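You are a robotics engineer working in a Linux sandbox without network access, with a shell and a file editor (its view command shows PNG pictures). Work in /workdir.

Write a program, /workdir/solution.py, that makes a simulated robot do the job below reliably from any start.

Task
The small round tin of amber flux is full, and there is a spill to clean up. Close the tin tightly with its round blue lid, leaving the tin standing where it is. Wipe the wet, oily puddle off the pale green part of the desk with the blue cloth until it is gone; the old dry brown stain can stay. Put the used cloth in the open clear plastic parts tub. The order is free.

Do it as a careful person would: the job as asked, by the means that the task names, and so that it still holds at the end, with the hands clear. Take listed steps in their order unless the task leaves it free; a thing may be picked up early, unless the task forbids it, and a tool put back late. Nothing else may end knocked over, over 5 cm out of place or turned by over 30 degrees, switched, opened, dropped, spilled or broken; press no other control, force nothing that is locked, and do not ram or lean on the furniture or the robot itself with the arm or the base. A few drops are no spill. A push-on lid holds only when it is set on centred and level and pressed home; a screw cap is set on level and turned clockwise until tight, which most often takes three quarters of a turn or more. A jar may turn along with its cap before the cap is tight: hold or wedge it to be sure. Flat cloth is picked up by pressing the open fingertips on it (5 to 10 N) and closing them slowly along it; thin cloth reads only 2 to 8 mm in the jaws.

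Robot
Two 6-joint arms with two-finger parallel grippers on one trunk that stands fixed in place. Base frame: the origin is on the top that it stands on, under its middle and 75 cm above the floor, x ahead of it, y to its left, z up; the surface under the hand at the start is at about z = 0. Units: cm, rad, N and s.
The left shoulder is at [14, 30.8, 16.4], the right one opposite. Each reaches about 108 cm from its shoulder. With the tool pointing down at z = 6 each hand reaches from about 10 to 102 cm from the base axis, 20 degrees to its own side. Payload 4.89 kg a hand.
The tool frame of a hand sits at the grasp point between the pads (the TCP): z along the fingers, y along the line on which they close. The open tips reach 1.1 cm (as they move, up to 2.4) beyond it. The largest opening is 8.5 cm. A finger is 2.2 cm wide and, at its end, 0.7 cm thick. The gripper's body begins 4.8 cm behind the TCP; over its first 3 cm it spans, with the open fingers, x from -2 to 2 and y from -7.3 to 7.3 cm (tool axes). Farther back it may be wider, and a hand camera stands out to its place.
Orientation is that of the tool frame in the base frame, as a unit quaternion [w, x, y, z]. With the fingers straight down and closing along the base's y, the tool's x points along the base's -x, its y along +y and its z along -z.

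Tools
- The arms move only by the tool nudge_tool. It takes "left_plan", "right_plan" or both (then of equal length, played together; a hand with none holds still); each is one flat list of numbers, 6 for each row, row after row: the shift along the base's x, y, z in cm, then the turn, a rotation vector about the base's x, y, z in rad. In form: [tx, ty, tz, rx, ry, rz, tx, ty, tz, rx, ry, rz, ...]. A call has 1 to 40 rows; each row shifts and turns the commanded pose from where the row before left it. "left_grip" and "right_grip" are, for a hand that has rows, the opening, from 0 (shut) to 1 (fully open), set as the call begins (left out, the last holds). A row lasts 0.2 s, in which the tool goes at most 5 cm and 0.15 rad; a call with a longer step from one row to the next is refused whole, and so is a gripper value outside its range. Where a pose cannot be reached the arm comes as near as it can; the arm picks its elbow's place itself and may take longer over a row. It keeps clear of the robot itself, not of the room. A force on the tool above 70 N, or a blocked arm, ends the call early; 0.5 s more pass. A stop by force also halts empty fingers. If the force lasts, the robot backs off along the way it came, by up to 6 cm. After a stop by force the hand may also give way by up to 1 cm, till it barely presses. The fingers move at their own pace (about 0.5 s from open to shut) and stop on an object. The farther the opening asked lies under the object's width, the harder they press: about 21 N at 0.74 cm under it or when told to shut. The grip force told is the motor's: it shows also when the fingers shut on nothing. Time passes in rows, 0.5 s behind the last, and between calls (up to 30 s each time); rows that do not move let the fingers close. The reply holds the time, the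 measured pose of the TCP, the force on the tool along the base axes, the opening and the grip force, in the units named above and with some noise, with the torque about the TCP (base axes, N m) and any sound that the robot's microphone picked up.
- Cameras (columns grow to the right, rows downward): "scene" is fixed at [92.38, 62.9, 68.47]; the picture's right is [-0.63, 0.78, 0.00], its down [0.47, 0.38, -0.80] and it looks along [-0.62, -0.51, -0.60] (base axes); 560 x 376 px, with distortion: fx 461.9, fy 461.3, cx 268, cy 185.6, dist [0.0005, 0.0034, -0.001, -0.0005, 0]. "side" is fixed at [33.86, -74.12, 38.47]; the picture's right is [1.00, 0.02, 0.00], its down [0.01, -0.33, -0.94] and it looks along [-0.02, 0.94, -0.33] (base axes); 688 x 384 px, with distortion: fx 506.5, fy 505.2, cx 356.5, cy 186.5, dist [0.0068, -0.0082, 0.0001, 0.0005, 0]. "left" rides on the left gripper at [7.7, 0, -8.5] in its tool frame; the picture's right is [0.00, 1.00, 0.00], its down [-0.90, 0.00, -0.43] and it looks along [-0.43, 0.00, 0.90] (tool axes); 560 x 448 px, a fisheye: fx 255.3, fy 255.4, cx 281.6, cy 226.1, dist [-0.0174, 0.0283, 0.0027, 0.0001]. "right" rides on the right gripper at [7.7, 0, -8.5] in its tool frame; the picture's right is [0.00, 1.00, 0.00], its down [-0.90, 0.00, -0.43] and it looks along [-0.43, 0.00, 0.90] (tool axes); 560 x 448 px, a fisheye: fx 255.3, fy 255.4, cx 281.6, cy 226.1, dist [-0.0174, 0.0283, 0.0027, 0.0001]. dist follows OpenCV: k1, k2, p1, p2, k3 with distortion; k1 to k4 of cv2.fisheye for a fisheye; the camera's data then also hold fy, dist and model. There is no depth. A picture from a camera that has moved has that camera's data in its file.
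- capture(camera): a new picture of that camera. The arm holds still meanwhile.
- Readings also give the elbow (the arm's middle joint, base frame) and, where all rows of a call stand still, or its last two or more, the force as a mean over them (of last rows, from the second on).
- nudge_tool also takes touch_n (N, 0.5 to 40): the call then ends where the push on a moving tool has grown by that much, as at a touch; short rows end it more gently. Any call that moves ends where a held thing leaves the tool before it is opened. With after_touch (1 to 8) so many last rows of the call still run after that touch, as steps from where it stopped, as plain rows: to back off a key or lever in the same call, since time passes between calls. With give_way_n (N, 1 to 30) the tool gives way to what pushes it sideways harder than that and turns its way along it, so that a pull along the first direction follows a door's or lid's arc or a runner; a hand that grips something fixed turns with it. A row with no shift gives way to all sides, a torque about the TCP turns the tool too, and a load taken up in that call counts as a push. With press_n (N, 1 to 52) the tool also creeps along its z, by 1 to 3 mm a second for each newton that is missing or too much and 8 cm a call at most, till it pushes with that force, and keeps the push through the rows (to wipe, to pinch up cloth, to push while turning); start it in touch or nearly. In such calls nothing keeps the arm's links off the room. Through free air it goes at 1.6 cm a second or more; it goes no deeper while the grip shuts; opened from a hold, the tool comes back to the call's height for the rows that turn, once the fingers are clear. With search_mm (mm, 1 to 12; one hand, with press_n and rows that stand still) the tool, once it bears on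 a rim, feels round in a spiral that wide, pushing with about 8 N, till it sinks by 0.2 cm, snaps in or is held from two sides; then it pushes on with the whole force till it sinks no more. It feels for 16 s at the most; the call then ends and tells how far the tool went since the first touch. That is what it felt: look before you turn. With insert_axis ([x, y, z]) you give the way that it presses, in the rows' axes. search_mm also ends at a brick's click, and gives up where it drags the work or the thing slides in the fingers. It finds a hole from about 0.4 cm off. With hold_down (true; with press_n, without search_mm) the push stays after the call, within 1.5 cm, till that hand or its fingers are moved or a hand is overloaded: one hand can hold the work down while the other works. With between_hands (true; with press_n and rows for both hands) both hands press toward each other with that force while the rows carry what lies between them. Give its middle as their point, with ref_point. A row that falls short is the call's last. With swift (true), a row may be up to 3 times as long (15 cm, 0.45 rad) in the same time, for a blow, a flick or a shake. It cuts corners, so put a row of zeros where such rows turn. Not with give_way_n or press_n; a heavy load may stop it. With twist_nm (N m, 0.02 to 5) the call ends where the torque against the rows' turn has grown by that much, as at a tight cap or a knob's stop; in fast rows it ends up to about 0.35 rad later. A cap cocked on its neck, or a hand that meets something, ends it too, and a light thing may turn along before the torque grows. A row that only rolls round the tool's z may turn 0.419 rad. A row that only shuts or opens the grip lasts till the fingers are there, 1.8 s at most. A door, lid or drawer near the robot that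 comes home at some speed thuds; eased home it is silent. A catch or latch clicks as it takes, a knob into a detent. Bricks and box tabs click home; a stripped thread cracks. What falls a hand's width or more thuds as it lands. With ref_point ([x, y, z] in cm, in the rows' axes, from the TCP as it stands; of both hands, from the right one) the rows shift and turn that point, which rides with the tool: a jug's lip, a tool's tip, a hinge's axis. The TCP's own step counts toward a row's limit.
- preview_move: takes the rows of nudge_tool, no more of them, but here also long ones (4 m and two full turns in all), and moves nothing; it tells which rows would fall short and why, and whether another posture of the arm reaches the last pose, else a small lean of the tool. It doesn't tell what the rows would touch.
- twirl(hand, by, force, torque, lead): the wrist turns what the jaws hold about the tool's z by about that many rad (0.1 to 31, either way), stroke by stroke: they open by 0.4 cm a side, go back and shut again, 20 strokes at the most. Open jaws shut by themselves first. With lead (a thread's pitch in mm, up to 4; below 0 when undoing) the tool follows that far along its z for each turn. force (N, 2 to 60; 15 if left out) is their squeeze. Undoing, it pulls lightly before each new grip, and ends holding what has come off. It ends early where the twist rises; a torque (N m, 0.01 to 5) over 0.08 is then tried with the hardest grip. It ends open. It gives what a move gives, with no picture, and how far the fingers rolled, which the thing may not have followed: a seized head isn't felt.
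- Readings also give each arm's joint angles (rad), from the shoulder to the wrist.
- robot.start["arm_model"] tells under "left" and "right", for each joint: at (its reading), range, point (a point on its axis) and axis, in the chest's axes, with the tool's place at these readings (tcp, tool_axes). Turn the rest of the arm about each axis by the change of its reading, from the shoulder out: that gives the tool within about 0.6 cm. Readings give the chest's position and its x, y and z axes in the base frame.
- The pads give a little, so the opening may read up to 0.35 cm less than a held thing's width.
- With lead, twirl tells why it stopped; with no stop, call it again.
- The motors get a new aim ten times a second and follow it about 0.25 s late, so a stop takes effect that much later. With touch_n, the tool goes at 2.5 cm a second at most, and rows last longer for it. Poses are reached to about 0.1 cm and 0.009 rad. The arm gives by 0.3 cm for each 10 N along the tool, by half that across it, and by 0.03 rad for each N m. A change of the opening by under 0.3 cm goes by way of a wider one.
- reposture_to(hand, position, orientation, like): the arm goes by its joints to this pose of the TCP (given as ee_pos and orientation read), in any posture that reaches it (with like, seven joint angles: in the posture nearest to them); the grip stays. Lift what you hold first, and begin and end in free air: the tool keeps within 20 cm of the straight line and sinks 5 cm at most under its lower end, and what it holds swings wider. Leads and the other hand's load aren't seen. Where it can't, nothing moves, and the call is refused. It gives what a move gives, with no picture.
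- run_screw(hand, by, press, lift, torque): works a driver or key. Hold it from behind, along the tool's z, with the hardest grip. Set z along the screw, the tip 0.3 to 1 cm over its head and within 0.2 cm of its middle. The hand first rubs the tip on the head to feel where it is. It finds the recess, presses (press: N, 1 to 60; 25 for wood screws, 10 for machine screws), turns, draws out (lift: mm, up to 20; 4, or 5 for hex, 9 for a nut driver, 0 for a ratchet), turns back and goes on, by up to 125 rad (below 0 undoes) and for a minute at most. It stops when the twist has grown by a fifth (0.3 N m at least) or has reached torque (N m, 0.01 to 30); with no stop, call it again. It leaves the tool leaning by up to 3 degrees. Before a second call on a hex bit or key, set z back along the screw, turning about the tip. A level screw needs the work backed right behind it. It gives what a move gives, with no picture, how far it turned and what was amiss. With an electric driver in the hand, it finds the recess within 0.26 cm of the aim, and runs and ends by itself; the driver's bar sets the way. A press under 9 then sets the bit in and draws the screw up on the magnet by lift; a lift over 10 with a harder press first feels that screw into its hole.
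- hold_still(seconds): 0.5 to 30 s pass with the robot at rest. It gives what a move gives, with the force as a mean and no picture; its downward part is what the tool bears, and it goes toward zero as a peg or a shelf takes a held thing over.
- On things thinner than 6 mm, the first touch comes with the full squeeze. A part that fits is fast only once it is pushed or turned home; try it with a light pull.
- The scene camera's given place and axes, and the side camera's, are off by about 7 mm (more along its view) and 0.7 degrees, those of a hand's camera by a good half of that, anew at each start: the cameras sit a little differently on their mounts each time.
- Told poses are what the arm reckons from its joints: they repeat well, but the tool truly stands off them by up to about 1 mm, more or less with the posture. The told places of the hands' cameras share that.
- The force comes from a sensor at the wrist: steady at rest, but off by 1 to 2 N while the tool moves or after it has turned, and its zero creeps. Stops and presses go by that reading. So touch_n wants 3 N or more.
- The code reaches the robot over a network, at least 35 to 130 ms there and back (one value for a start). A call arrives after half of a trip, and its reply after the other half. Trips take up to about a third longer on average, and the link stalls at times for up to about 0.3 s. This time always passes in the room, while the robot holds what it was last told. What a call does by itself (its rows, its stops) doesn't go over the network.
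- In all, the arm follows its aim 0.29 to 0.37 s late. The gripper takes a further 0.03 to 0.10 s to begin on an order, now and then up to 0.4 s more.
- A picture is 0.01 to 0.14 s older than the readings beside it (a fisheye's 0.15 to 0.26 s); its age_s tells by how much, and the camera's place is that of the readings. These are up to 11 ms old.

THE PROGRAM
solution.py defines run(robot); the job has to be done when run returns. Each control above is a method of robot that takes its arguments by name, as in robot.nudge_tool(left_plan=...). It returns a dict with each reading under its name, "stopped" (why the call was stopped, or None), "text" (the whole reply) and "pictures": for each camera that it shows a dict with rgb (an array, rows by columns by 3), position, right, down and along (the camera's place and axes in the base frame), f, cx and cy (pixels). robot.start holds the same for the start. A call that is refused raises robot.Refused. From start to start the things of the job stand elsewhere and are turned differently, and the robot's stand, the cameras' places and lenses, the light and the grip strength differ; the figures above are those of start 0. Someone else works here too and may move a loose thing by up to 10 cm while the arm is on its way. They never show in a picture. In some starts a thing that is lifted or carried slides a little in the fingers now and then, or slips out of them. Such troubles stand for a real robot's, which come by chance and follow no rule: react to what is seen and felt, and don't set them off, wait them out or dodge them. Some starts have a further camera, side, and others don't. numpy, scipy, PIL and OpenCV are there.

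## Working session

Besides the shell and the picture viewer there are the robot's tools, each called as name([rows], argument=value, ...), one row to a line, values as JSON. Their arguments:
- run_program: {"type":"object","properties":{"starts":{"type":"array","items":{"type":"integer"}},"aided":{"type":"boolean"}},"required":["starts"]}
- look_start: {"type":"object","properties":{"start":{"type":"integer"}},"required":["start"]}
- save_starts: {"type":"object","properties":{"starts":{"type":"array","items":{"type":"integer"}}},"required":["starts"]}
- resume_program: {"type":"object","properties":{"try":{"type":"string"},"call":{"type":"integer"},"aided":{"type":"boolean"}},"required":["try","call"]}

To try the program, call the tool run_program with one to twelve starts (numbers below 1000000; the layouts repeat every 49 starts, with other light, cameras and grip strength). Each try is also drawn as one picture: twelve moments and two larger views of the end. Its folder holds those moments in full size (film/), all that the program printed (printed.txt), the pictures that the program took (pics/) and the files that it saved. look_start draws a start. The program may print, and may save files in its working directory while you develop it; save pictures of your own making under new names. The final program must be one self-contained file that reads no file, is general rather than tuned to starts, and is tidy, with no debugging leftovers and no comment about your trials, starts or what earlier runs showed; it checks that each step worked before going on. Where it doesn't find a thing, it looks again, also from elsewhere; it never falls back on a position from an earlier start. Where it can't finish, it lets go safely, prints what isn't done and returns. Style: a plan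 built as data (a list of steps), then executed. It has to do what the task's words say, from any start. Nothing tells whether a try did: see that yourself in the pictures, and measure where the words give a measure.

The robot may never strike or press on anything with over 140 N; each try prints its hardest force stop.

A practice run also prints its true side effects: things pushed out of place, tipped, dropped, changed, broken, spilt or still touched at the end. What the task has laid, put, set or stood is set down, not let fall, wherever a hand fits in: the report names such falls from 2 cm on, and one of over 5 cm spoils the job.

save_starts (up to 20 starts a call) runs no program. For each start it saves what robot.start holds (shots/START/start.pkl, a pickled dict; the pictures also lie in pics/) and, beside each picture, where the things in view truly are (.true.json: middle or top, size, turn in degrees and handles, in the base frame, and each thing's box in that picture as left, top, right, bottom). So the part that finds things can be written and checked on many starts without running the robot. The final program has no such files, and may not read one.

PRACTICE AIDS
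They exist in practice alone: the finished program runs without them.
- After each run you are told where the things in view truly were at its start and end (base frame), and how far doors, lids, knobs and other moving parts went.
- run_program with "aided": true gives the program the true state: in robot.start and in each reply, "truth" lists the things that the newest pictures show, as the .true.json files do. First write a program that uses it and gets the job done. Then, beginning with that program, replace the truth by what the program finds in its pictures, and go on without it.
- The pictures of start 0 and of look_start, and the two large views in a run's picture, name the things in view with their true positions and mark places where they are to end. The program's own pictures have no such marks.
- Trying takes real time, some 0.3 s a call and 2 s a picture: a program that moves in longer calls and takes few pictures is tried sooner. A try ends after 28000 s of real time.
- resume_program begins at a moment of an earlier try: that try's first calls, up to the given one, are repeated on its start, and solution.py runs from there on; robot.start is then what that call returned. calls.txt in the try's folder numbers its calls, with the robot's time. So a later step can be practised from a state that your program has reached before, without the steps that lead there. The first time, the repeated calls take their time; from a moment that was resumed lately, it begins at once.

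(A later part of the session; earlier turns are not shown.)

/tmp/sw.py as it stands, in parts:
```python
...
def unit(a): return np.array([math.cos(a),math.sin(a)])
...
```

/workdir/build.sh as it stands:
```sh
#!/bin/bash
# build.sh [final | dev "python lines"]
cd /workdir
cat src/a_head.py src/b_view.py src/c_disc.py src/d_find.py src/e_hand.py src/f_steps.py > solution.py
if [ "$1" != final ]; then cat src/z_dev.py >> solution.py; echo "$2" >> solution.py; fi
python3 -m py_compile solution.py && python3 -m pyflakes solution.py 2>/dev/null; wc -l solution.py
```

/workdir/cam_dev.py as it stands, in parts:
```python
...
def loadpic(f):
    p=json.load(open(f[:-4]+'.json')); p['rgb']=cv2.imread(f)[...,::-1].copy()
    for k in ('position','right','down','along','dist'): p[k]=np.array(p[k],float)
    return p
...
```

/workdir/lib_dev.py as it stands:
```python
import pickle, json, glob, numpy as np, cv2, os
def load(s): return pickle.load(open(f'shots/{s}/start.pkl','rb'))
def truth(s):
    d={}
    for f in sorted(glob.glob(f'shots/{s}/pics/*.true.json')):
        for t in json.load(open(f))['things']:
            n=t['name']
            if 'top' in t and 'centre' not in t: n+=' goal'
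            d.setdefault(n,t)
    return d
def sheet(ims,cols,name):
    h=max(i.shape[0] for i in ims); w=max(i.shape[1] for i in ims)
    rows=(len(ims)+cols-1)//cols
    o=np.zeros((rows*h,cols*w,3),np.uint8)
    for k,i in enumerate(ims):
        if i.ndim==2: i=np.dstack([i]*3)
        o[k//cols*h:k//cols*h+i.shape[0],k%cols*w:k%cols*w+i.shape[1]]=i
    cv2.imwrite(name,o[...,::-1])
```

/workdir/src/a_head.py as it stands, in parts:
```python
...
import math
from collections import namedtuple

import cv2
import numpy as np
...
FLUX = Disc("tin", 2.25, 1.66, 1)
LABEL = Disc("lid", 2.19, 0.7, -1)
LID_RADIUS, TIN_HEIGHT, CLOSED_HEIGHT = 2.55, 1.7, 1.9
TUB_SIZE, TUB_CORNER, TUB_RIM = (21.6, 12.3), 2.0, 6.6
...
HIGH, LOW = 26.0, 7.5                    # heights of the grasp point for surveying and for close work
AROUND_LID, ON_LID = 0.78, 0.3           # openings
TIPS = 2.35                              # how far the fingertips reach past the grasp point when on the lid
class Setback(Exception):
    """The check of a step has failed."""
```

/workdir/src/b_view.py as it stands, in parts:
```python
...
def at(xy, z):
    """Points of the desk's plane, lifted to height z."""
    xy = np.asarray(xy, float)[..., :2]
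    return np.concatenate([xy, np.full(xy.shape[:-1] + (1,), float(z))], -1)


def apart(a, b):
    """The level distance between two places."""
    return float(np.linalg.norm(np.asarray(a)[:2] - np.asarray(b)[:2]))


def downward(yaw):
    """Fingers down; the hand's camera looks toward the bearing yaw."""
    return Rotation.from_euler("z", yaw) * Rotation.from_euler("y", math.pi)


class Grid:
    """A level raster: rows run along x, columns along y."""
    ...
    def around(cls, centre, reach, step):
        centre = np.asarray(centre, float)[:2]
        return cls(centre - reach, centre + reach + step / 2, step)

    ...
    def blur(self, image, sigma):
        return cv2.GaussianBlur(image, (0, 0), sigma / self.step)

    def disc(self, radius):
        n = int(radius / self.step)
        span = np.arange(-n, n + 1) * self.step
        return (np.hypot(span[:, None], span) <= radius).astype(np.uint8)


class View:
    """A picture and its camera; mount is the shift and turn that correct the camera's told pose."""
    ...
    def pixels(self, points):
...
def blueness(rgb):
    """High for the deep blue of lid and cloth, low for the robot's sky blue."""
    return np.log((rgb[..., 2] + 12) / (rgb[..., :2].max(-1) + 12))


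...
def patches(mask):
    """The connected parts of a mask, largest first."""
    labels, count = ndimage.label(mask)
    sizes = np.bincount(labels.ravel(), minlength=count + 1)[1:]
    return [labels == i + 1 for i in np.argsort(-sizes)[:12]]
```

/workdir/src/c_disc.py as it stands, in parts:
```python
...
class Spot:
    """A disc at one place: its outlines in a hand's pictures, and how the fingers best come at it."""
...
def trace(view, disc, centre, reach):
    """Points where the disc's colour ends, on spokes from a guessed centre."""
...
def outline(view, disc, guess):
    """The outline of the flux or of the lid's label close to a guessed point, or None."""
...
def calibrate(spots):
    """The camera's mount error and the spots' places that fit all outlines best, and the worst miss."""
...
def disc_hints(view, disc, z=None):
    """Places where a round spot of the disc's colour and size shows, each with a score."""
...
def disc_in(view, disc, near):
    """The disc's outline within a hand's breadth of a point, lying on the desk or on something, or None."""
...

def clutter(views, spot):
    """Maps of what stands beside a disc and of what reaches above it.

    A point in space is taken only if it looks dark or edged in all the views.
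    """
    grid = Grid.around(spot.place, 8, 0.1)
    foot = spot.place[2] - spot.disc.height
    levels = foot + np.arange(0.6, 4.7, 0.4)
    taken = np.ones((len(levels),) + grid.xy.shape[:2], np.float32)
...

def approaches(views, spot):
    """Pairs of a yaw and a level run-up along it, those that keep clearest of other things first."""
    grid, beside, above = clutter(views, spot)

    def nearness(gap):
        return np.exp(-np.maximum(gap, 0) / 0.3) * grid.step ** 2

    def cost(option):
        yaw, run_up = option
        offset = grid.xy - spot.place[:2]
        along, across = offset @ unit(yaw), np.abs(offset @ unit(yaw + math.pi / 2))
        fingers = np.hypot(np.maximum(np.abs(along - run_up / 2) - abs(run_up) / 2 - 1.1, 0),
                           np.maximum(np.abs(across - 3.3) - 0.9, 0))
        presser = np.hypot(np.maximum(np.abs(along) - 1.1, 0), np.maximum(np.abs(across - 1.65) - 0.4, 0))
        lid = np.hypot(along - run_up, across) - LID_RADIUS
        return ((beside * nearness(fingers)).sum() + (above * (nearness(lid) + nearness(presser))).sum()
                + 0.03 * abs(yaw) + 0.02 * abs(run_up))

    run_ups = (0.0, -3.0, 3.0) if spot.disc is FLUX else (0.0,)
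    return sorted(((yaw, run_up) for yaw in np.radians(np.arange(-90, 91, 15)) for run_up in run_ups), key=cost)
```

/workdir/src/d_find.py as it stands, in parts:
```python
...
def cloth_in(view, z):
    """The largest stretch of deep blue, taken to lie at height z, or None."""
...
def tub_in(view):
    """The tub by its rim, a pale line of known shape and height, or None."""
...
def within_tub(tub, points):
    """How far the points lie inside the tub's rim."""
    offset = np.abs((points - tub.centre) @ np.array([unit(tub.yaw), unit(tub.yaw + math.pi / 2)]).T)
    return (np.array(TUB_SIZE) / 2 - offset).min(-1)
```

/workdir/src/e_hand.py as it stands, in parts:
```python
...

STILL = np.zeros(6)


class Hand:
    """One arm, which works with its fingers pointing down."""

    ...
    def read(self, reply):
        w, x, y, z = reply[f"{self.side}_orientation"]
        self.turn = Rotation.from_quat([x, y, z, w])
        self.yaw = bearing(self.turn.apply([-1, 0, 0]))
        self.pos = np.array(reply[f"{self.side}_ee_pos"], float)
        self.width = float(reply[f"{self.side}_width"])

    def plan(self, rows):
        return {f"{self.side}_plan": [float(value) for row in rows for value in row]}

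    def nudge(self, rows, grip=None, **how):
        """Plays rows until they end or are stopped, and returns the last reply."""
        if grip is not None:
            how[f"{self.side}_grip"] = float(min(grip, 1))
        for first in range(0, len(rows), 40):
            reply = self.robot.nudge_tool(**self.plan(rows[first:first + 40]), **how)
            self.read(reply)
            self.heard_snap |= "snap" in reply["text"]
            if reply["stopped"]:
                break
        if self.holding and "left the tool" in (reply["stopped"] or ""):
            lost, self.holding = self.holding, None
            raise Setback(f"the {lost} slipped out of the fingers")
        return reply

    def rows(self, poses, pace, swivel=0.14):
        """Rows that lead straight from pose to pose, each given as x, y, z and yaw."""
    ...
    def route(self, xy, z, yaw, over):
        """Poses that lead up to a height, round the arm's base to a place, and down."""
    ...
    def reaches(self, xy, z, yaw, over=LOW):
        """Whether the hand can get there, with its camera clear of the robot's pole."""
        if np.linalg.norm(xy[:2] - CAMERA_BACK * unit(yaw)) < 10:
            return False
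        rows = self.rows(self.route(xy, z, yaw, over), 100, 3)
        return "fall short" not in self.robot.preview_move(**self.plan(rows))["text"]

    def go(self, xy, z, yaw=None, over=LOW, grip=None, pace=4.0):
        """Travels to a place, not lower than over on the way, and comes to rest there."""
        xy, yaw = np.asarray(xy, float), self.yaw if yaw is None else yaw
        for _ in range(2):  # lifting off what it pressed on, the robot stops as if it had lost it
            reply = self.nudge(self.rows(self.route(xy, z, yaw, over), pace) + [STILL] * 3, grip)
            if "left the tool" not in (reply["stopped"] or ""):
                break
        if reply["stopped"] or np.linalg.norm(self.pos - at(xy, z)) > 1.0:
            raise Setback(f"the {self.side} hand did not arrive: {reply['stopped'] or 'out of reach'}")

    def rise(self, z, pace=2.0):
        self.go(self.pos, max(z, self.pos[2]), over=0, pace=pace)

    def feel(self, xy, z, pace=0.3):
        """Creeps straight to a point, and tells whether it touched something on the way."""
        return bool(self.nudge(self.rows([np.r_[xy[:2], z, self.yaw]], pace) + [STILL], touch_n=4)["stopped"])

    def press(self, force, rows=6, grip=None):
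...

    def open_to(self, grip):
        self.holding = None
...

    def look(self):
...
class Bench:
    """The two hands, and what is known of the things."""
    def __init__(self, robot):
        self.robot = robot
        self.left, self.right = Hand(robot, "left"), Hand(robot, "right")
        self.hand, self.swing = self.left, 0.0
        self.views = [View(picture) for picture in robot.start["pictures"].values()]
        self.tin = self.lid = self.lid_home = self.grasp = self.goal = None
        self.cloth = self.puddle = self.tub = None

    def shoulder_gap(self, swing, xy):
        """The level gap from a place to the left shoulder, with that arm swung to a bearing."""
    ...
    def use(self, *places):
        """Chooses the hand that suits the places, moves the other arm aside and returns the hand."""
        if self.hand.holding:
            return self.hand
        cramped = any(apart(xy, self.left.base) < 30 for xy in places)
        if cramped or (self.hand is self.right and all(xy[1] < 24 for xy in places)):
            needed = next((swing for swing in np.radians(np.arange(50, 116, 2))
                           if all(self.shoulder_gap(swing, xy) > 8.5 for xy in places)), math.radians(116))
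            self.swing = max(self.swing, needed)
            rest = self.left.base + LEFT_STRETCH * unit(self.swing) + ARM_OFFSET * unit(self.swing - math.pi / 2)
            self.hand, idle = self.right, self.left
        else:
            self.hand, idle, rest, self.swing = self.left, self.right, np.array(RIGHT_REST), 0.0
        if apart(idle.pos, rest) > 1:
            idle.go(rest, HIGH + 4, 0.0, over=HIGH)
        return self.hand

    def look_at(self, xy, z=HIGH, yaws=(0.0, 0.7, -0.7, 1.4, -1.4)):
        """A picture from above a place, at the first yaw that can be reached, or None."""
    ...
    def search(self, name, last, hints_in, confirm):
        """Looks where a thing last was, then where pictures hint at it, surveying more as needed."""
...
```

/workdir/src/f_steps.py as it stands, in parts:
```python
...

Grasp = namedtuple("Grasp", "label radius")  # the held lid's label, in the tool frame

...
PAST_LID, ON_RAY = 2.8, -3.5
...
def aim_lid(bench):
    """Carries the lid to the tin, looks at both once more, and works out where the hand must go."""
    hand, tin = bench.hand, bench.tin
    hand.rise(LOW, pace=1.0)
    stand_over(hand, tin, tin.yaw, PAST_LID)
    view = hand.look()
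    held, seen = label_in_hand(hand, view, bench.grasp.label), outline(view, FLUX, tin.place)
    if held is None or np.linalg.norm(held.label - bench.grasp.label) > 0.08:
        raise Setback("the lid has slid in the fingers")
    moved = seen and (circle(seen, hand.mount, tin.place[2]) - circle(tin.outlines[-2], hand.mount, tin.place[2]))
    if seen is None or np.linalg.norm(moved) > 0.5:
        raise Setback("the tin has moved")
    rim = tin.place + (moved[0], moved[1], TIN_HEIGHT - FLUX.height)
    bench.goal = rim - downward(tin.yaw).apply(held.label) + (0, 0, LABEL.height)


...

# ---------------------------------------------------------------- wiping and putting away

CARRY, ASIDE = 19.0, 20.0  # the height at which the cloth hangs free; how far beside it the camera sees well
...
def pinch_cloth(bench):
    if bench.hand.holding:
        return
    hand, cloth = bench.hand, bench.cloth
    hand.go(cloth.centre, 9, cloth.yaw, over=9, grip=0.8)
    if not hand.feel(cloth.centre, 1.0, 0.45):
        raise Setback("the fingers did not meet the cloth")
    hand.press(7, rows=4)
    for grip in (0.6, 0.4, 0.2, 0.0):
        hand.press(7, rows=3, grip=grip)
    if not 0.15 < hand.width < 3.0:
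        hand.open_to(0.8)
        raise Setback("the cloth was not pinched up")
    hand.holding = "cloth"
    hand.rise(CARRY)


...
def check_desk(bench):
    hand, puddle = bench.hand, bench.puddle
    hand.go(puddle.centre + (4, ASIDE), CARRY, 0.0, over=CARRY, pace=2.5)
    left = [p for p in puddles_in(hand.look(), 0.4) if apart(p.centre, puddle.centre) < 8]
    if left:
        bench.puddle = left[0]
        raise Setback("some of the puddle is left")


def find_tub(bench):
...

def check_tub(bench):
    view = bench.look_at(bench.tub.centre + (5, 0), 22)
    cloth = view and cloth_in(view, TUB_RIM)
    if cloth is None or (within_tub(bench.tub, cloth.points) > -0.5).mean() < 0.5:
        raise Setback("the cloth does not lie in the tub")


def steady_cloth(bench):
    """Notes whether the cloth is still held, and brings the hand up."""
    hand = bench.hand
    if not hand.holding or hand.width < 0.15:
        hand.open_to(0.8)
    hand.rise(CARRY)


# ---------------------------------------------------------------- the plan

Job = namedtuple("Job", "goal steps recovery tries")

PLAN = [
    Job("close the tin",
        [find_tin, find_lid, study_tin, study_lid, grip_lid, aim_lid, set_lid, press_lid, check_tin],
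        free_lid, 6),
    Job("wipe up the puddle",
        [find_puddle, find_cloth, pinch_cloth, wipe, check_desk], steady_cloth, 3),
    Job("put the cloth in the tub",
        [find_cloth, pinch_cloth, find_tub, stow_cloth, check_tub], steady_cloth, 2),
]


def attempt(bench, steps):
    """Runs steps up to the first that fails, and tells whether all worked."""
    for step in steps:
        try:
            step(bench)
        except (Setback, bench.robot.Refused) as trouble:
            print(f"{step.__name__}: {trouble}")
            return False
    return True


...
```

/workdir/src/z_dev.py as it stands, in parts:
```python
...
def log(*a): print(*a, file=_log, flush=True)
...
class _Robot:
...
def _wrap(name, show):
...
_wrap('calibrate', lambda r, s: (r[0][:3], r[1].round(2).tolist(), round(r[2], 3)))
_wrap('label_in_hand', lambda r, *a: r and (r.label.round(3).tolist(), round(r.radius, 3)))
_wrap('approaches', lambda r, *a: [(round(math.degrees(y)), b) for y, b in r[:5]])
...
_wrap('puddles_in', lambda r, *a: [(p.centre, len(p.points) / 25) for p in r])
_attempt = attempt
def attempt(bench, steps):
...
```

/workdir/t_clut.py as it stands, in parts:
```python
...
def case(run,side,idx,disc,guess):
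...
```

View /workdir/v/box.png

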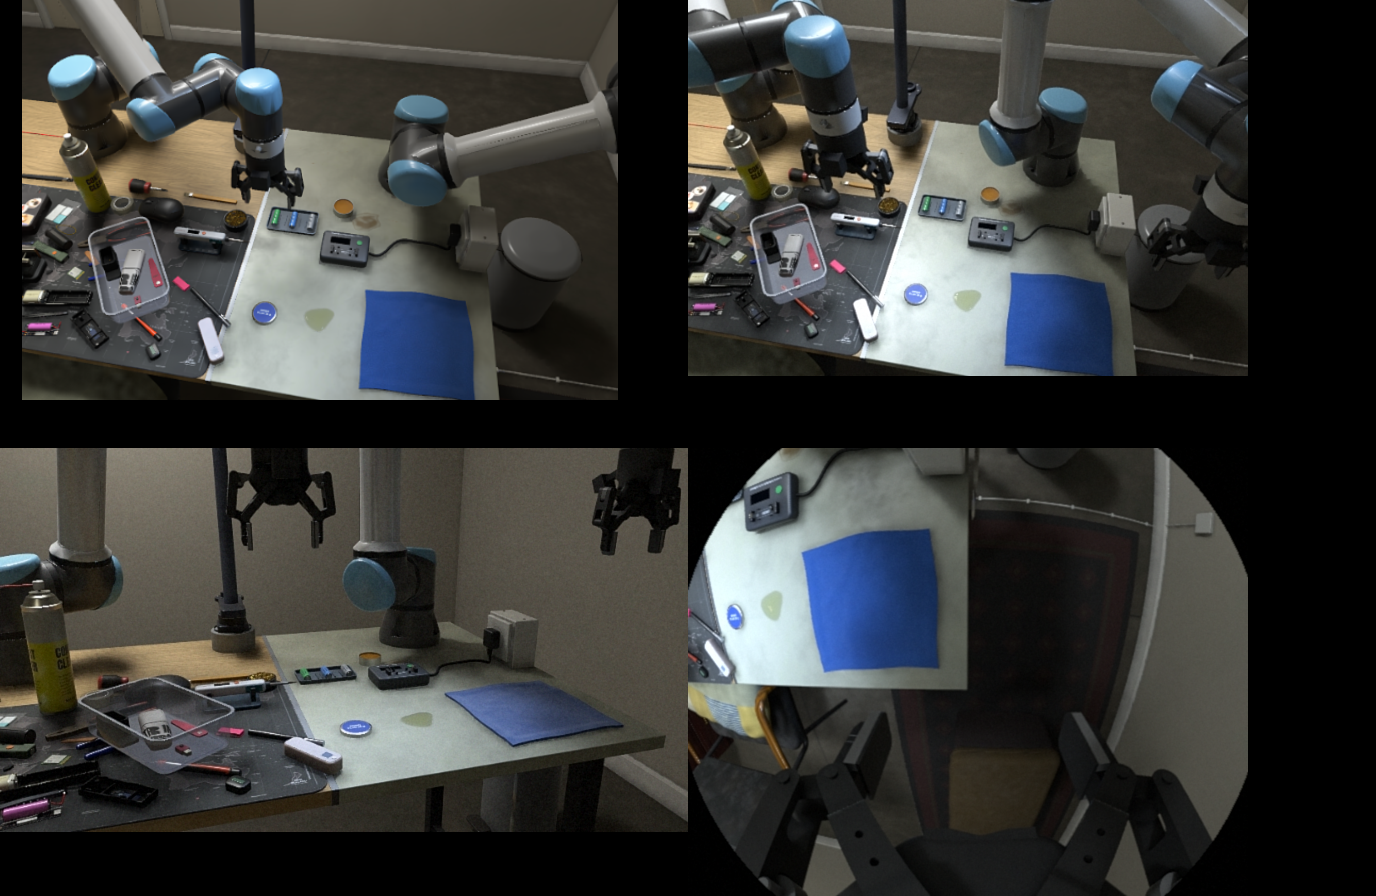

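```bash
cd /workdir; cat t_clut.py cam_dev.py | head -70; ls runs/014_start3/pics | head -50 | tr '\n' ' '; grep -n "capture\|== " runs/014_start3/log.txt | sed -n 1,50p | tr '\n' ';'
```

```text
import sys
from lib_dev import *
from cam_dev import loadpic
for f in ('a_head','b_view','c_disc','d_find'): exec(open(f'src/{f}.py').read())
def case(run,side,idx,disc,guess):
    fs=sorted(glob.glob(f'runs/{run}/pics/*{side}.png'))
    P=[loadpic(fs[i]) for i in idx]
    sp=Spot(disc,at(guess,disc.height)); sp.outlines=[disc_in(View(p),disc,sp.place) for p in P]
    m,pl,e=calibrate([sp]); sp.place=pl[0]
    V=[View(p,m) for p in P]
    g,b,a=clutter(V,sp)
    print(run,disc.name,sp.place.round(2),[(round(math.degrees(y)),r) for y,r in approaches(V,sp)[:8]], 'beside',(b.sum()*.01).round(2),'above',(a.sum()*.01).round(2))
    ims=[v.plan(g,sp.place[2])[0].astype(np.uint8) for v in V]
    o=np.dstack([a*255,b*255,b*0]).astype(np.uint8); cv2.circle(o,(80,80),25,(0,0,255),1)
    return ims+[o]
if __name__=='__main__':
    ims=case('010_start18','left',(3,4,5),FLUX,(34.7,17.6))+case('010_start18','left',(8,9,10),LABEL,(45,15))
    sheet([cv2.resize(i,None,fx=1.6,fy=1.6) for i in ims],4,'v/clut.png')
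import numpy as np, cv2, json
def loadpic(f):
    p=json.load(open(f[:-4]+'.json')); p['rgb']=cv2.imread(f)[...,::-1].copy()
    for k in ('position','right','down','along','dist'): p[k]=np.array(p[k],float)
    return p
def project(p, P):
    P=np.asarray(P,float); d=P-p['position']
    x,y,z=d@p['right'],d@p['down'],d@p['along']
    k=p['dist']
    if p['model']=='fisheye':
        r=np.hypot(x,y)+1e-9; t=np.arctan2(r,z); t2=t*t
        s=t*(1+t2*(k[0]+t2*(k[1]+t2*(k[2]+t2*k[3]))))/r
        a,b=x*s,y*s
    else:
        z=np.maximum(z,1e-3);a,b=x/z,y/z; r2=a*a+b*b; s=1+r2*(k[0]+r2*(k[1]+r2*k[4]))
        a,b=a*s+2*k[2]*a*b+k[3]*(r2+2*a*a), b*s+k[2]*(r2+2*b*b)+2*k[3]*a*b
    return np.stack([p['f']*a+p['cx'],p['fy']*b+p['cy']],-1)
def top(p,x0,x1,y0,y1,z=0,res=0.1):
    X,Y=np.meshgrid(np.arange(x0,x1,res),np.arange(y0,y1,res),indexing='ij')
    uv=project(p,np.dstack([X,Y,X*0+z])).astype(np.float32)
    return cv2.remap(p['rgb'],uv[...,0],uv[...,1],cv2.INTER_LINEAR)
000_left.json 000_left.png 000_right.json 000_right.png 000_scene.json 000_scene.png 000_side.json 000_side.png 005_left.json 005_left.png 008_left.json 008_left.png 013_left.json 013_left.png 016_left.json 016_left.png 020_left.json 020_left.png 025_left.json 025_left.png 028_left.json 028_left.png 032_left.json 032_left.png 036_left.json 036_left.png 040_left.json 040_left.png 045_left.json 045_left.png 048_left.json 048_left.png 050_left.json 050_left.png 055_left.json 055_left.png 059_left.json 059_left.png 068_left.json 068_left.png 072_left.json 072_left.png 075_left.json 075_left.png 079_left.json 079_left.png 082_left.json 082_left.png 086_left.json 086_left.png 4:== find_tin;8:4 capture left pic 1;9:== find_lid;12:7 capture left pic 2;13:== study_tin;16:11 capture left pic 3;19:14 capture left pic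 4;22:17 capture left pic 5;26:22 capture left pic 6;29:24 capture left pic 7;31:== study_lid;34:28 capture left pic 8;37:31 capture left pic 9;40:34 capture left pic 10;44:39 capture left pic 11;47:41 capture left pic 12;49:== grip_lid;51:43 capture left pic 13;56:47 capture left pic 14;58:== aim_lid;63:50 capture left pic 15;65:== set_lid;75:== free_lid;80:== find_tin;82:57 capture left pic 16;84:60 capture left pic 17;86:63 capture left pic 18;88:66 capture left pic 19;90:69 capture left pic 20;92:72 capture left pic 21;94:75 capture left pic 22;96:78 capture left pic 23;98:81 capture left pic 24;100:84 capture left pic 25;102:87 capture left pic 26;104:90 capture left pic 27;106:== free_lid;110:94 capture left pic 28;112:96 capture left pic 29;114:== find_tin;116:99 capture left pic 30;118:102 capture left pic 31;120:105 capture left pic 32;122:108 capture left pic 33;124:111 capture left pic 34;126:114 capture left pic 35;128:117 capture left pic 36;130:120 capture left pic 37;132:123 capture left pic 38;134:126 capture left pic 39;
```

```bash
cd /workdir; python3 - <<'EOF'
from t_clut import *
ims=case('014_start3','left',(3,4,5),FLUX,(56.1,12.7))+case('014_start4','right',(3,4,5),FLUX,(19.9,27.2))+case('014_start29','right',(3,4,5),FLUX,(14.8,27))
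ims=[cv2.resize(i,None,fx=1.6,fy=1.6) for i in ims]
fs=sorted(glob.glob('runs/014_start3/pics/*left.png'))
for i in (16,17,28,29):
    v=View(loadpic(fs[i])); ims.append(cv2.resize(v.plan(Grid.around((55,12.7),8,0.1),2.0)[0].astype(np.uint8),None,fx=1.6,fy=1.6))
sheet(ims,4,'v/clut.png')
EOF
```

```text
014_start3 tin [56.08 12.74  1.66] [(0, -3.0), (15, -3.0), (-15, -3.0), (0, 0.0), (-30, -3.0), (30, -3.0), (15, 0.0), (-15, 0.0)] beside 83.93 above 71.92
014_start4 tin [19.94 27.25  1.66] [(60, 0.0), (45, 0.0), (75, 0.0), (-90, 0.0), (90, 0.0), (30, 0.0), (30, -3.0), (-75, 0.0)] beside 46.3 above 40.93
014_start29 tin [14.76 27.08  1.67] [(45, -3.0), (60, 0.0), (45, 0.0), (75, 0.0), (30, -3.0), (30, 0.0), (-90, 0.0), (90, 0.0)] beside 55.58 above 48.86
```

View /workdir/v/clut.png

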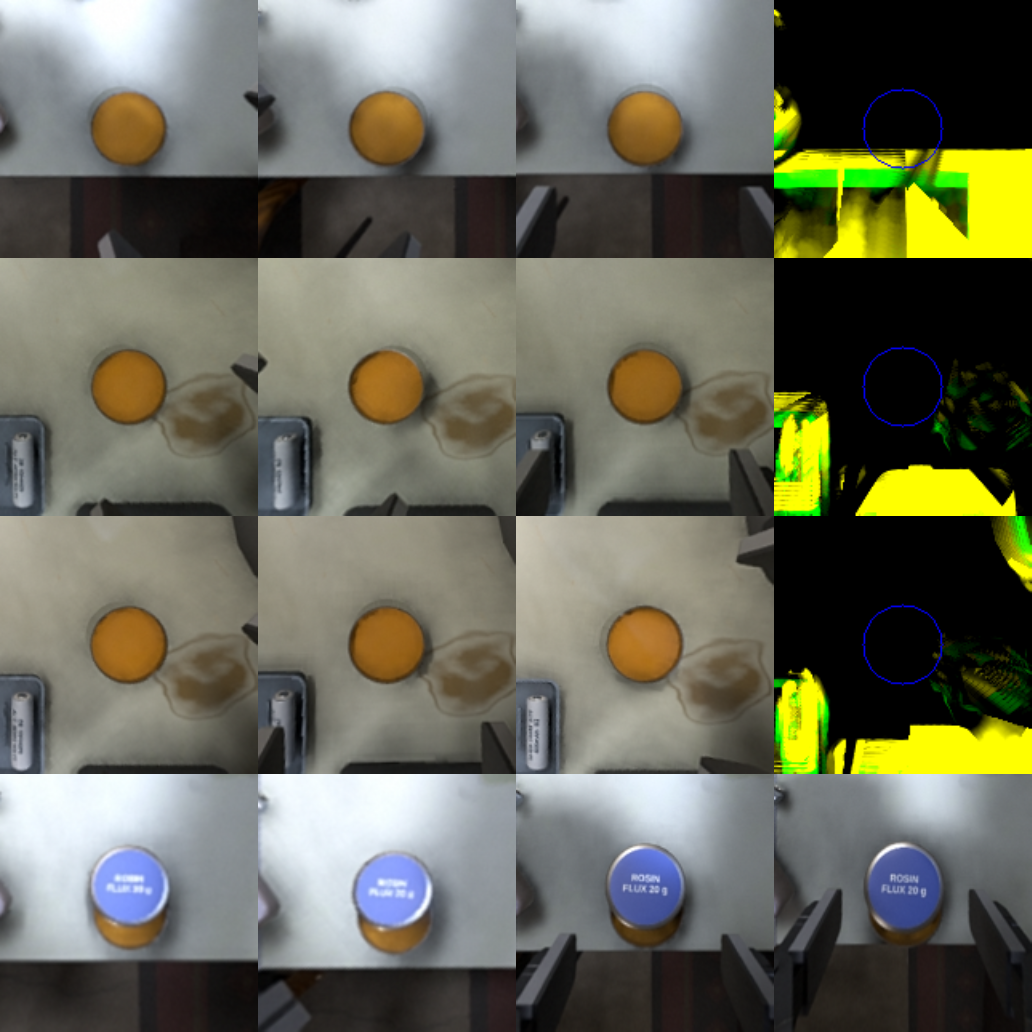

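```bash
cd /workdir; cp -r src src_v1; python3 - <<'EOF'
def sub(path, old, new):
    s = open(path).read()
    assert s.count(old) == 1, (path, old, s.count(old))
    open(path, 'w').write(s.replace(old, new))
def between(path, a, b, new):
    s = open(path).read()
    i, j = s.index(a), (s.index(b) if b else len(s))
    open(path, 'w').write(s[:i] + new + s[j:])

sub('src/a_head.py', "AROUND_LID, ON_LID = 0.78, 0.3           # openings", "AROUND_LID, HOLD_LID, ON_LID = 0.78, 0.4, 0.3  # openings")
sub('src/a_head.py', "from collections import namedtuple\n", "from collections import namedtuple\nfrom itertools import islice\n")

c = 'src/c_disc.py'
sub(c, "def clutter(views, spot):", '''def label_near(view, near):
    """The middle of the lid's label within a hand's breadth of a point, however the lid leans, or None."""
    grid = Grid.around(near, 14, 0.2)
    rgb, seen = view.plan(grid, near[2])
    mask = ((blueness(grid.blur(rgb, 0.1)) > 0.2) & seen).astype(np.uint8)
    mask = ndimage.binary_fill_holes(cv2.morphologyEx(mask, cv2.MORPH_CLOSE, grid.disc(0.4))).astype(np.uint8)
    parts = patches(cv2.morphologyEx(mask, cv2.MORPH_OPEN, grid.disc(1.2)))
    middles = [grid.xy[part].mean(0) for part in parts if 8 < part.sum() * grid.step ** 2 < 28]
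    return at(min(middles, key=lambda xy: apart(xy, near)), near[2]) if middles else None


def meeting(sights):
    """The point nearest to lines of sight, each given as a view and a point, and the worst miss."""
    rays = [(view.origin, (point - view.origin) / np.linalg.norm(point - view.origin)) for view, point in sights]
    across = np.vstack([np.eye(3) - np.outer(ray, ray) for _, ray in rays])
    offsets = np.concatenate([origin - ray * (ray @ origin) for origin, ray in rays])
    point = np.linalg.lstsq(across, offsets, rcond=None)[0]
    return point, float(np.abs(across @ point - offsets).max())


def clutter(views, spot):''')
sub(c, "def approaches(views, spot):", "def approaches(views, spot, run_ups):")
sub(c, "    run_ups = (0.0, -3.0, 3.0) if spot.disc is FLUX else (0.0,)\n", "")

e = 'src/e_hand.py'
sub(e, "STILL = np.zeros(6)\n", '''STILL = np.zeros(6)

# A held thing: the opening below which it is gone, and where and how it can be put back.
Load = namedtuple("Load", "name least_width home yaw")
''')
sub(e, '''        if self.holding and "left the tool" in (reply["stopped"] or ""):
            lost, self.holding = self.holding, None
            raise Setback(f"the {lost} slipped out of the fingers")
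''', '''        load = self.holding
        if load and (self.width < load.least_width or "left the tool" in (reply["stopped"] or "")):
            self.holding = None
            raise Setback(f"the {load.name} slipped out of the fingers")
''')
between(e, "        for _ in range(2):  # lifting off", "    def rise(self", '''        for _ in range(3):  # after a press the arm springs back, and may stop as if it had lost something
            reply = self.nudge(self.rows(self.route(xy, z, yaw, over), pace) + [STILL] * 3, grip)
            if reply["stopped"] and "left the tool" not in reply["stopped"]:
                break
            if np.linalg.norm(self.pos - at(xy, z)) < 0.5:
                return
        raise Setback(f"the {self.side} hand did not arrive: {reply['stopped'] or 'out of reach'}")

''')
sub(e, "self.shoulder_gap(swing, xy) > 8.5", "self.shoulder_gap(swing, xy) > 12")
sub(e, "        self.tin = self.lid = self.lid_home = self.grasp = self.goal = None\n", "        self.tin = self.lid = self.lid_home = self.label = None\n")

f = 'src/f_steps.py'
between(f, "Grasp = namedtuple", "# ---------------------------------------------------------------- wiping", '''ON_RAY = -3.5  # how far along its yaw from a disc the hand stands, to see it where it would see a held lid


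def find_disc(bench, disc, last, sighted):
    def confirm(xy):
        for yaws in ((0.0, 0.7, -0.7), (-0.9, 0.9)):
            view = bench.look_at(xy, 20, yaws)
            place = view and sighted(view, at(xy, disc.height))
            if place is not None:
                return Spot(disc, place)
        return None

    def hints_in(view):
        return [hint for hint in disc_hints(view, disc) if hint[0][1] > -15]
    return bench.search(disc.name, last and last.place, hints_in, confirm)


def find_lid(bench):
    bench.lid = find_disc(bench, LABEL, bench.lid, label_near)


def find_tin(bench):
    def sighted(view, near):
        seen = disc_in(view, FLUX, near)
        return seen and seen.place
    bench.tin = find_disc(bench, FLUX, bench.tin, sighted)


def stand_over(hand, spot, yaw, ahead=0.0, z=LOW):
    hand.go(spot.place[:2] + ahead * unit(yaw), z + max(spot.place[2] - FLUX.height, 0), yaw, pace=2.5)


def views_around(hand, spot):
    """Yields pictures of a spot from one side after another."""
    hand.open_to(AROUND_LID)
    for yaw in (0.8, -0.8, 0.0, -1.4, 1.4, 0.4, -0.4):
        if hand.reaches(spot.place, 11, yaw, 11):
            stand_over(hand, spot, yaw, z=11)
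            yield hand.look()


def ways_to(hand, spot, views, run_ups):
    """Yields the best pairs of yaw and run-up that the hand can reach."""
    for yaw, run_up in approaches(views, spot, run_ups)[:8 * len(run_ups)]:
        poses = ((0, spot.place[2] + 1.5), (run_up, LOW), (ON_RAY, LOW))
        if all(hand.reaches(spot.place[:2] + ahead * unit(yaw), z, yaw) for ahead, z in poses):
            yield yaw, run_up


def add_outline(hand, spot, view):
    """Adds the disc's outline from a picture, calibrates with it, and tells whether it showed."""
    seen = disc_in(view, spot.disc, spot.place)
    if seen is None:
        return False
    if not spot.outlines:
        spot.place = seen.place
    spot.outlines.append(seen)
    spots = [other for other in hand.spots[-3:] if other is not spot] + [spot]
    mount, places, miss = calibrate(spots)
    if miss > 0.15:
        hand.spots = []
        raise Setback(f"the views of the {spot.disc.name} disagree")
    hand.mount, hand.spots = mount, spots
    for each, place in zip(spots, places):
        each.place = place
    return True


def study(hand, spot, run_ups):
    """Measures a disc from several sides and chooses the yaw and run-up for the fingers."""
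    for view in views_around(hand, spot):
        if add_outline(hand, spot, view) and len(spot.outlines) == 3:
            break
    if len(spot.outlines) < 2:
        raise Setback(f"the {spot.disc.name} could not be measured")
    views = [View(seen.view.picture, hand.mount) for seen in spot.outlines]
    for spot.yaw, spot.run_up in islice(ways_to(hand, spot, views, run_ups), 4):
        for ahead in (ON_RAY, 0):
            stand_over(hand, spot, spot.yaw, ahead)
            showed = add_outline(hand, spot, hand.look())
        if showed:
            return
    raise Setback(f"no clear way to the {spot.disc.name} was found")


def study_tin(bench):
    study(bench.use(bench.tin.place, bench.lid.place), bench.tin, (0.0, -3.0, 3.0))


def study_lid(bench):
    study(bench.hand, bench.lid, (0.0,))
    if bench.lid_home is None or apart(bench.lid_home.place, bench.tin.place) < 7:
        bench.lid_home = bench.lid


def take_hold(bench):
    """Lowers the open fingers past the lid and shuts them on its edge."""
    hand, lid, home = bench.hand, bench.lid, bench.lid_home
    if hand.feel(lid.place, lid.place[2] + 0.5):
        if hand.pos[2] > lid.place[2] + 1.5:
            raise Setback("the fingers met something beside the lid")
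        hand.go(lid.place, hand.pos[2] + 0.4, over=0)
    hand.open_to(HOLD_LID)
    if abs(hand.width - 2 * LID_RADIUS) > 0.4:
        raise Setback("the lid is not squarely in the fingers")
    hand.holding = Load("lid", 2 * LID_RADIUS - 0.8, home.place, home.yaw)


def label_in_hand(hand, view, near):
    """The middle of the held lid's label near a point, both in the tool frame."""
    seen = outline(view, LABEL, hand.pos + hand.turn.apply(near))
    if seen is None:
        raise Setback("the lid is askew in the fingers")
    return hand.turn.inv().apply(seen.place - hand.pos)


def grip_lid(bench):
    hand, lid = bench.hand, bench.lid
    hand.go(lid.place, lid.place[2] + 3.3, lid.yaw, grip=AROUND_LID)
    seen = outline(hand.look(), LABEL, lid.place)
    if seen is None or apart(seen.place, lid.place) > 0.3:
        raise Setback("the lid has moved")
    take_hold(bench)
    bench.label = label_in_hand(hand, hand.look(), hand.turn.inv().apply(lid.place - hand.pos))


def carry_lid(bench):
    """Carries the lid over the tin, and makes sure that neither has shifted."""
    hand, tin = bench.hand, bench.tin
    bench.lid = Spot(LABEL, bench.lid.place)
    hand.go(tin.place, max(LOW, hand.pos[2]), tin.yaw, pace=2.5)
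    view = hand.look()
    label = label_in_hand(hand, view, bench.label)
    if np.linalg.norm(label - bench.label) > 0.1:
        raise Setback("the lid has slid in the fingers")
    if (np.abs(np.linalg.norm(trace(view, FLUX, tin.place, 0.5), axis=1) - FLUX.radius) < 0.15).sum() < 16:
        raise Setback("the tin has moved")
    bench.label = label


def set_lid(bench):
    """Lowers the lid onto the tin, pushes it lightly over the rim and lets go."""
    hand, tin = bench.hand, bench.tin
    goal = tin.place + (0, 0, TIN_HEIGHT - FLUX.height + LABEL.height) - downward(tin.yaw).apply(bench.label)
    start, hover = goal[:2] + tin.run_up * unit(tin.yaw), goal[2] + 0.35
    bench.lid = Spot(LABEL, tin.place)
    if tin.run_up:
        hand.go(start, LOW)
    if hand.feel(start, hover, 0.4) or hand.feel(goal, hover):
        raise Setback("the lid met something on its way to the tin")
    if not hand.feel(goal, goal[2] - 0.6, 0.1):
        raise Setback("the lid did not meet the tin")
    hand.holding, hand.heard_snap = None, False
    hand.press(7, rows=12)
    hand.open_to(AROUND_LID)
    hand.rise(hand.pos[2] + 2.0, pace=0.8)


def pressed_home(hand, tin):
    """Presses on the lid with the fingertips; its height and its snap tell whether it is home."""
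    home = tin.place[2] - FLUX.height + CLOSED_HEIGHT + TIPS
    hand.open_to(ON_LID)
    touched = hand.feel(tin.place, home - 0.6, 0.2)
    if touched:
        hand.press(28, rows=12)
    proud = hand.pos[2] - home
    hand.rise(LOW, pace=0.8)
    return touched and -0.4 < proud < (0.3 if hand.heard_snap else 0.05)


def press_lid(bench):
    if not pressed_home(bench.hand, bench.tin):
        raise Setback("the lid did not go home")


def check_tin(bench):
    hand, tin = bench.hand, bench.tin
    hand.go(tin.place, 11, tin.yaw, grip=AROUND_LID)
    label = label_near(hand.look(), tin.place + (0, 0, CLOSED_HEIGHT - FLUX.height))
    if label is None or apart(label, tin.place) > 1.0:
        raise Setback("the lid is not seen on the tin")
    return True


def settle_lid(bench):
    """After a mishap: presses the lid home if it is nearly so, or else lays it flat on the desk."""
    if bench.lid_home is None:
        return False
    lid, tin = bench.lid, bench.tin
    hand = bench.use(lid.place)
    sights = ((view, label_near(view, lid.place)) for view in views_around(hand, lid))
    sights = list(islice((sight for sight in sights if sight[1] is not None), 3))
    place, miss = meeting(sights) if len(sights) > 1 else (None, np.inf)
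    if miss > 0.6:
        raise Setback("the lid could not be measured")
    lid.place = place
    if place[2] < LABEL.height + 0.3:
        return False
    capped = apart(place, tin.place) < 0.6
    if capped:
        stand_over(hand, tin, tin.yaw)
        if pressed_home(hand, tin):
            return check_tin(bench)
    way = next(ways_to(hand, lid, [view for view, _ in sights], (0.0, -3.0, 3.0)), None)
    if way is None:
        raise Setback("no clear way to the lid was found")
    hand.go(place, place[2] + 3.3, way[0], over=place[2] + 5.5, grip=AROUND_LID)
    take_hold(bench)
    seat = hand.pos
    hand.feel(seat, seat[2] + 0.7)
    blocked = hand.feel(seat, seat[2] + 2.5)
    if blocked:
        hand.feel(seat, seat[2] + 0.6)
        hand.feel(seat[:2] + (way[1] or -3.0) * unit(way[0]), seat[2] + 0.6)
    elif capped and len(trace(hand.look(), FLUX, tin.place, 0.9)) < 8:
        hand.feel(seat, seat[2] - 0.3)
        hand.open_to(AROUND_LID)
        hand.rise(LOW)
        raise Setback("the lid sticks on the tin")
    put_back(bench)
    bench.lid = Spot(LABEL, bench.lid_home.place)
    return False


def put_back(bench):
    """Sets down what the hand holds where it came from, lets go and rises."""
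    hand = bench.hand
    load, height = hand.holding, max(hand.pos[2], LOW)
    if load:
        hand.go(load.home, height, load.yaw, pace=2.5)
        hand.feel(load.home, 1.3, 0.45)
    if load or hand.width > 4.3:
        hand.open_to(AROUND_LID)
    hand.rise(height)
    hand.open_to(AROUND_LID)


''')
sub(f, '''    hand.holding = "cloth"\n''', '''    hand.holding = Load("cloth", 0.1, cloth.centre, cloth.yaw)\n''')
sub(f, '''    if not hand.feel(cloth.centre, 1.0, 0.45):
        raise Setback("the fingers did not meet the cloth")
''', '''    view = hand.look()
    now, in_sight = cloth_in(view, 0.5), view.pixels(at(cloth.points, 0.5))[2]
    if now is None or not in_sight.any() or apart(now.points.mean(0), cloth.points[in_sight].mean(0)) > 2.5:
        raise Setback("the cloth has moved")
    if not hand.feel(cloth.centre, 1.0, 0.45):
        raise Setback("the fingers did not meet the cloth")
''')
sub(f, '''        raise Setback("some of the puddle is left")\n''', '''        raise Setback("some of the puddle is left")\n    return True\n''')
between(f, "def check_tub(bench)", None, '''def check_tub(bench):
    view = bench.look_at(bench.tub.centre + (5, 0), 22)
    tub, cloth = view and tub_in(view), view and cloth_in(view, TUB_RIM)
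    if not tub or not cloth or (within_tub(tub, cloth.points) > -0.5).mean() < 0.7:
        raise Setback("the cloth is not seen to lie in the tub")
    return True


def steady_cloth(bench):
    """Brings the hand up, with the cloth if it still holds it."""
    hand = bench.hand
    if not hand.holding:
        hand.open_to(0.8)
    hand.rise(CARRY)


def clear_hands(bench):
    put_back(bench)
    bench.hand.rise(CARRY)


# ---------------------------------------------------------------- the plan

# A step raises Setback if its check fails, and returns True once it has seen the job's goal reached.
Job = namedtuple("Job", "goal steps recovery tries")

PLAN = [
    Job("close the tin",
        [find_lid, settle_lid, find_tin, study_tin, study_lid, grip_lid, carry_lid, set_lid, press_lid, check_tin],
        put_back, 10),
    Job("wipe up the puddle",
        [find_puddle, find_cloth, pinch_cloth, wipe, check_desk], steady_cloth, 6),
    Job("put the cloth in the tub",
        [find_cloth, pinch_cloth, find_tub, stow_cloth, check_tub], steady_cloth, 5),
]


def attempt(bench, steps):
    """Runs steps until one fails or reports the goal, and tells whether the goal was reached."""
    for step in steps:
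        try:
            if step(bench):
                return True
        except (Setback, bench.robot.Refused, ValueError) as trouble:
            print(f"{step.__name__}: {trouble}")
            break
    return False


def run(robot):
    bench = Bench(robot)
    for job in PLAN:
        for _ in range(job.tries):
            if attempt(bench, job.steps):
                print(f"done: {job.goal}")
                break
            attempt(bench, [job.recovery])
        else:
            print(f"NOT DONE: {job.goal}")
    attempt(bench, [clear_hands])
''')

z = 'src/z_dev.py'
between(z, "_attempt = attempt", None, '''_wrap('meeting', lambda r, *a: r)
_wrap('label_near', lambda r, *a: r)
def _logged(s):
    def g(bench):
        log('==', s.__name__)
        if s.__name__ == 'set_lid': log('    GOAL', bench.tin.place - downward(bench.tin.yaw).apply(bench.label), 'tin', bench.tin.place, 'yaw', round(bench.tin.yaw, 2), bench.tin.run_up)
        try: return s(bench)
        except Exception as e:
            log('!!', type(e).__name__, e)
            if not isinstance(e, Setback):
                import traceback; log(traceback.format_exc())
            raise
    g.__name__ = s.__name__
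    return g
_attempt = attempt
def attempt(bench, steps): return _attempt(bench, [_logged(s) for s in steps])
_run = run
def run(robot):
    if globals().get('_ONLY'): PLAN[:] = [PLAN[i] for i in _ONLY]
    _run(_Robot(robot))
''')
sub(z, "lambda r, *a: r and (r.label.round(3).tolist(), round(r.radius, 3))", "lambda r, *a: r.round(3).tolist()")
EOF
./build.sh dev ""
```

```text
1080 solution.py
```

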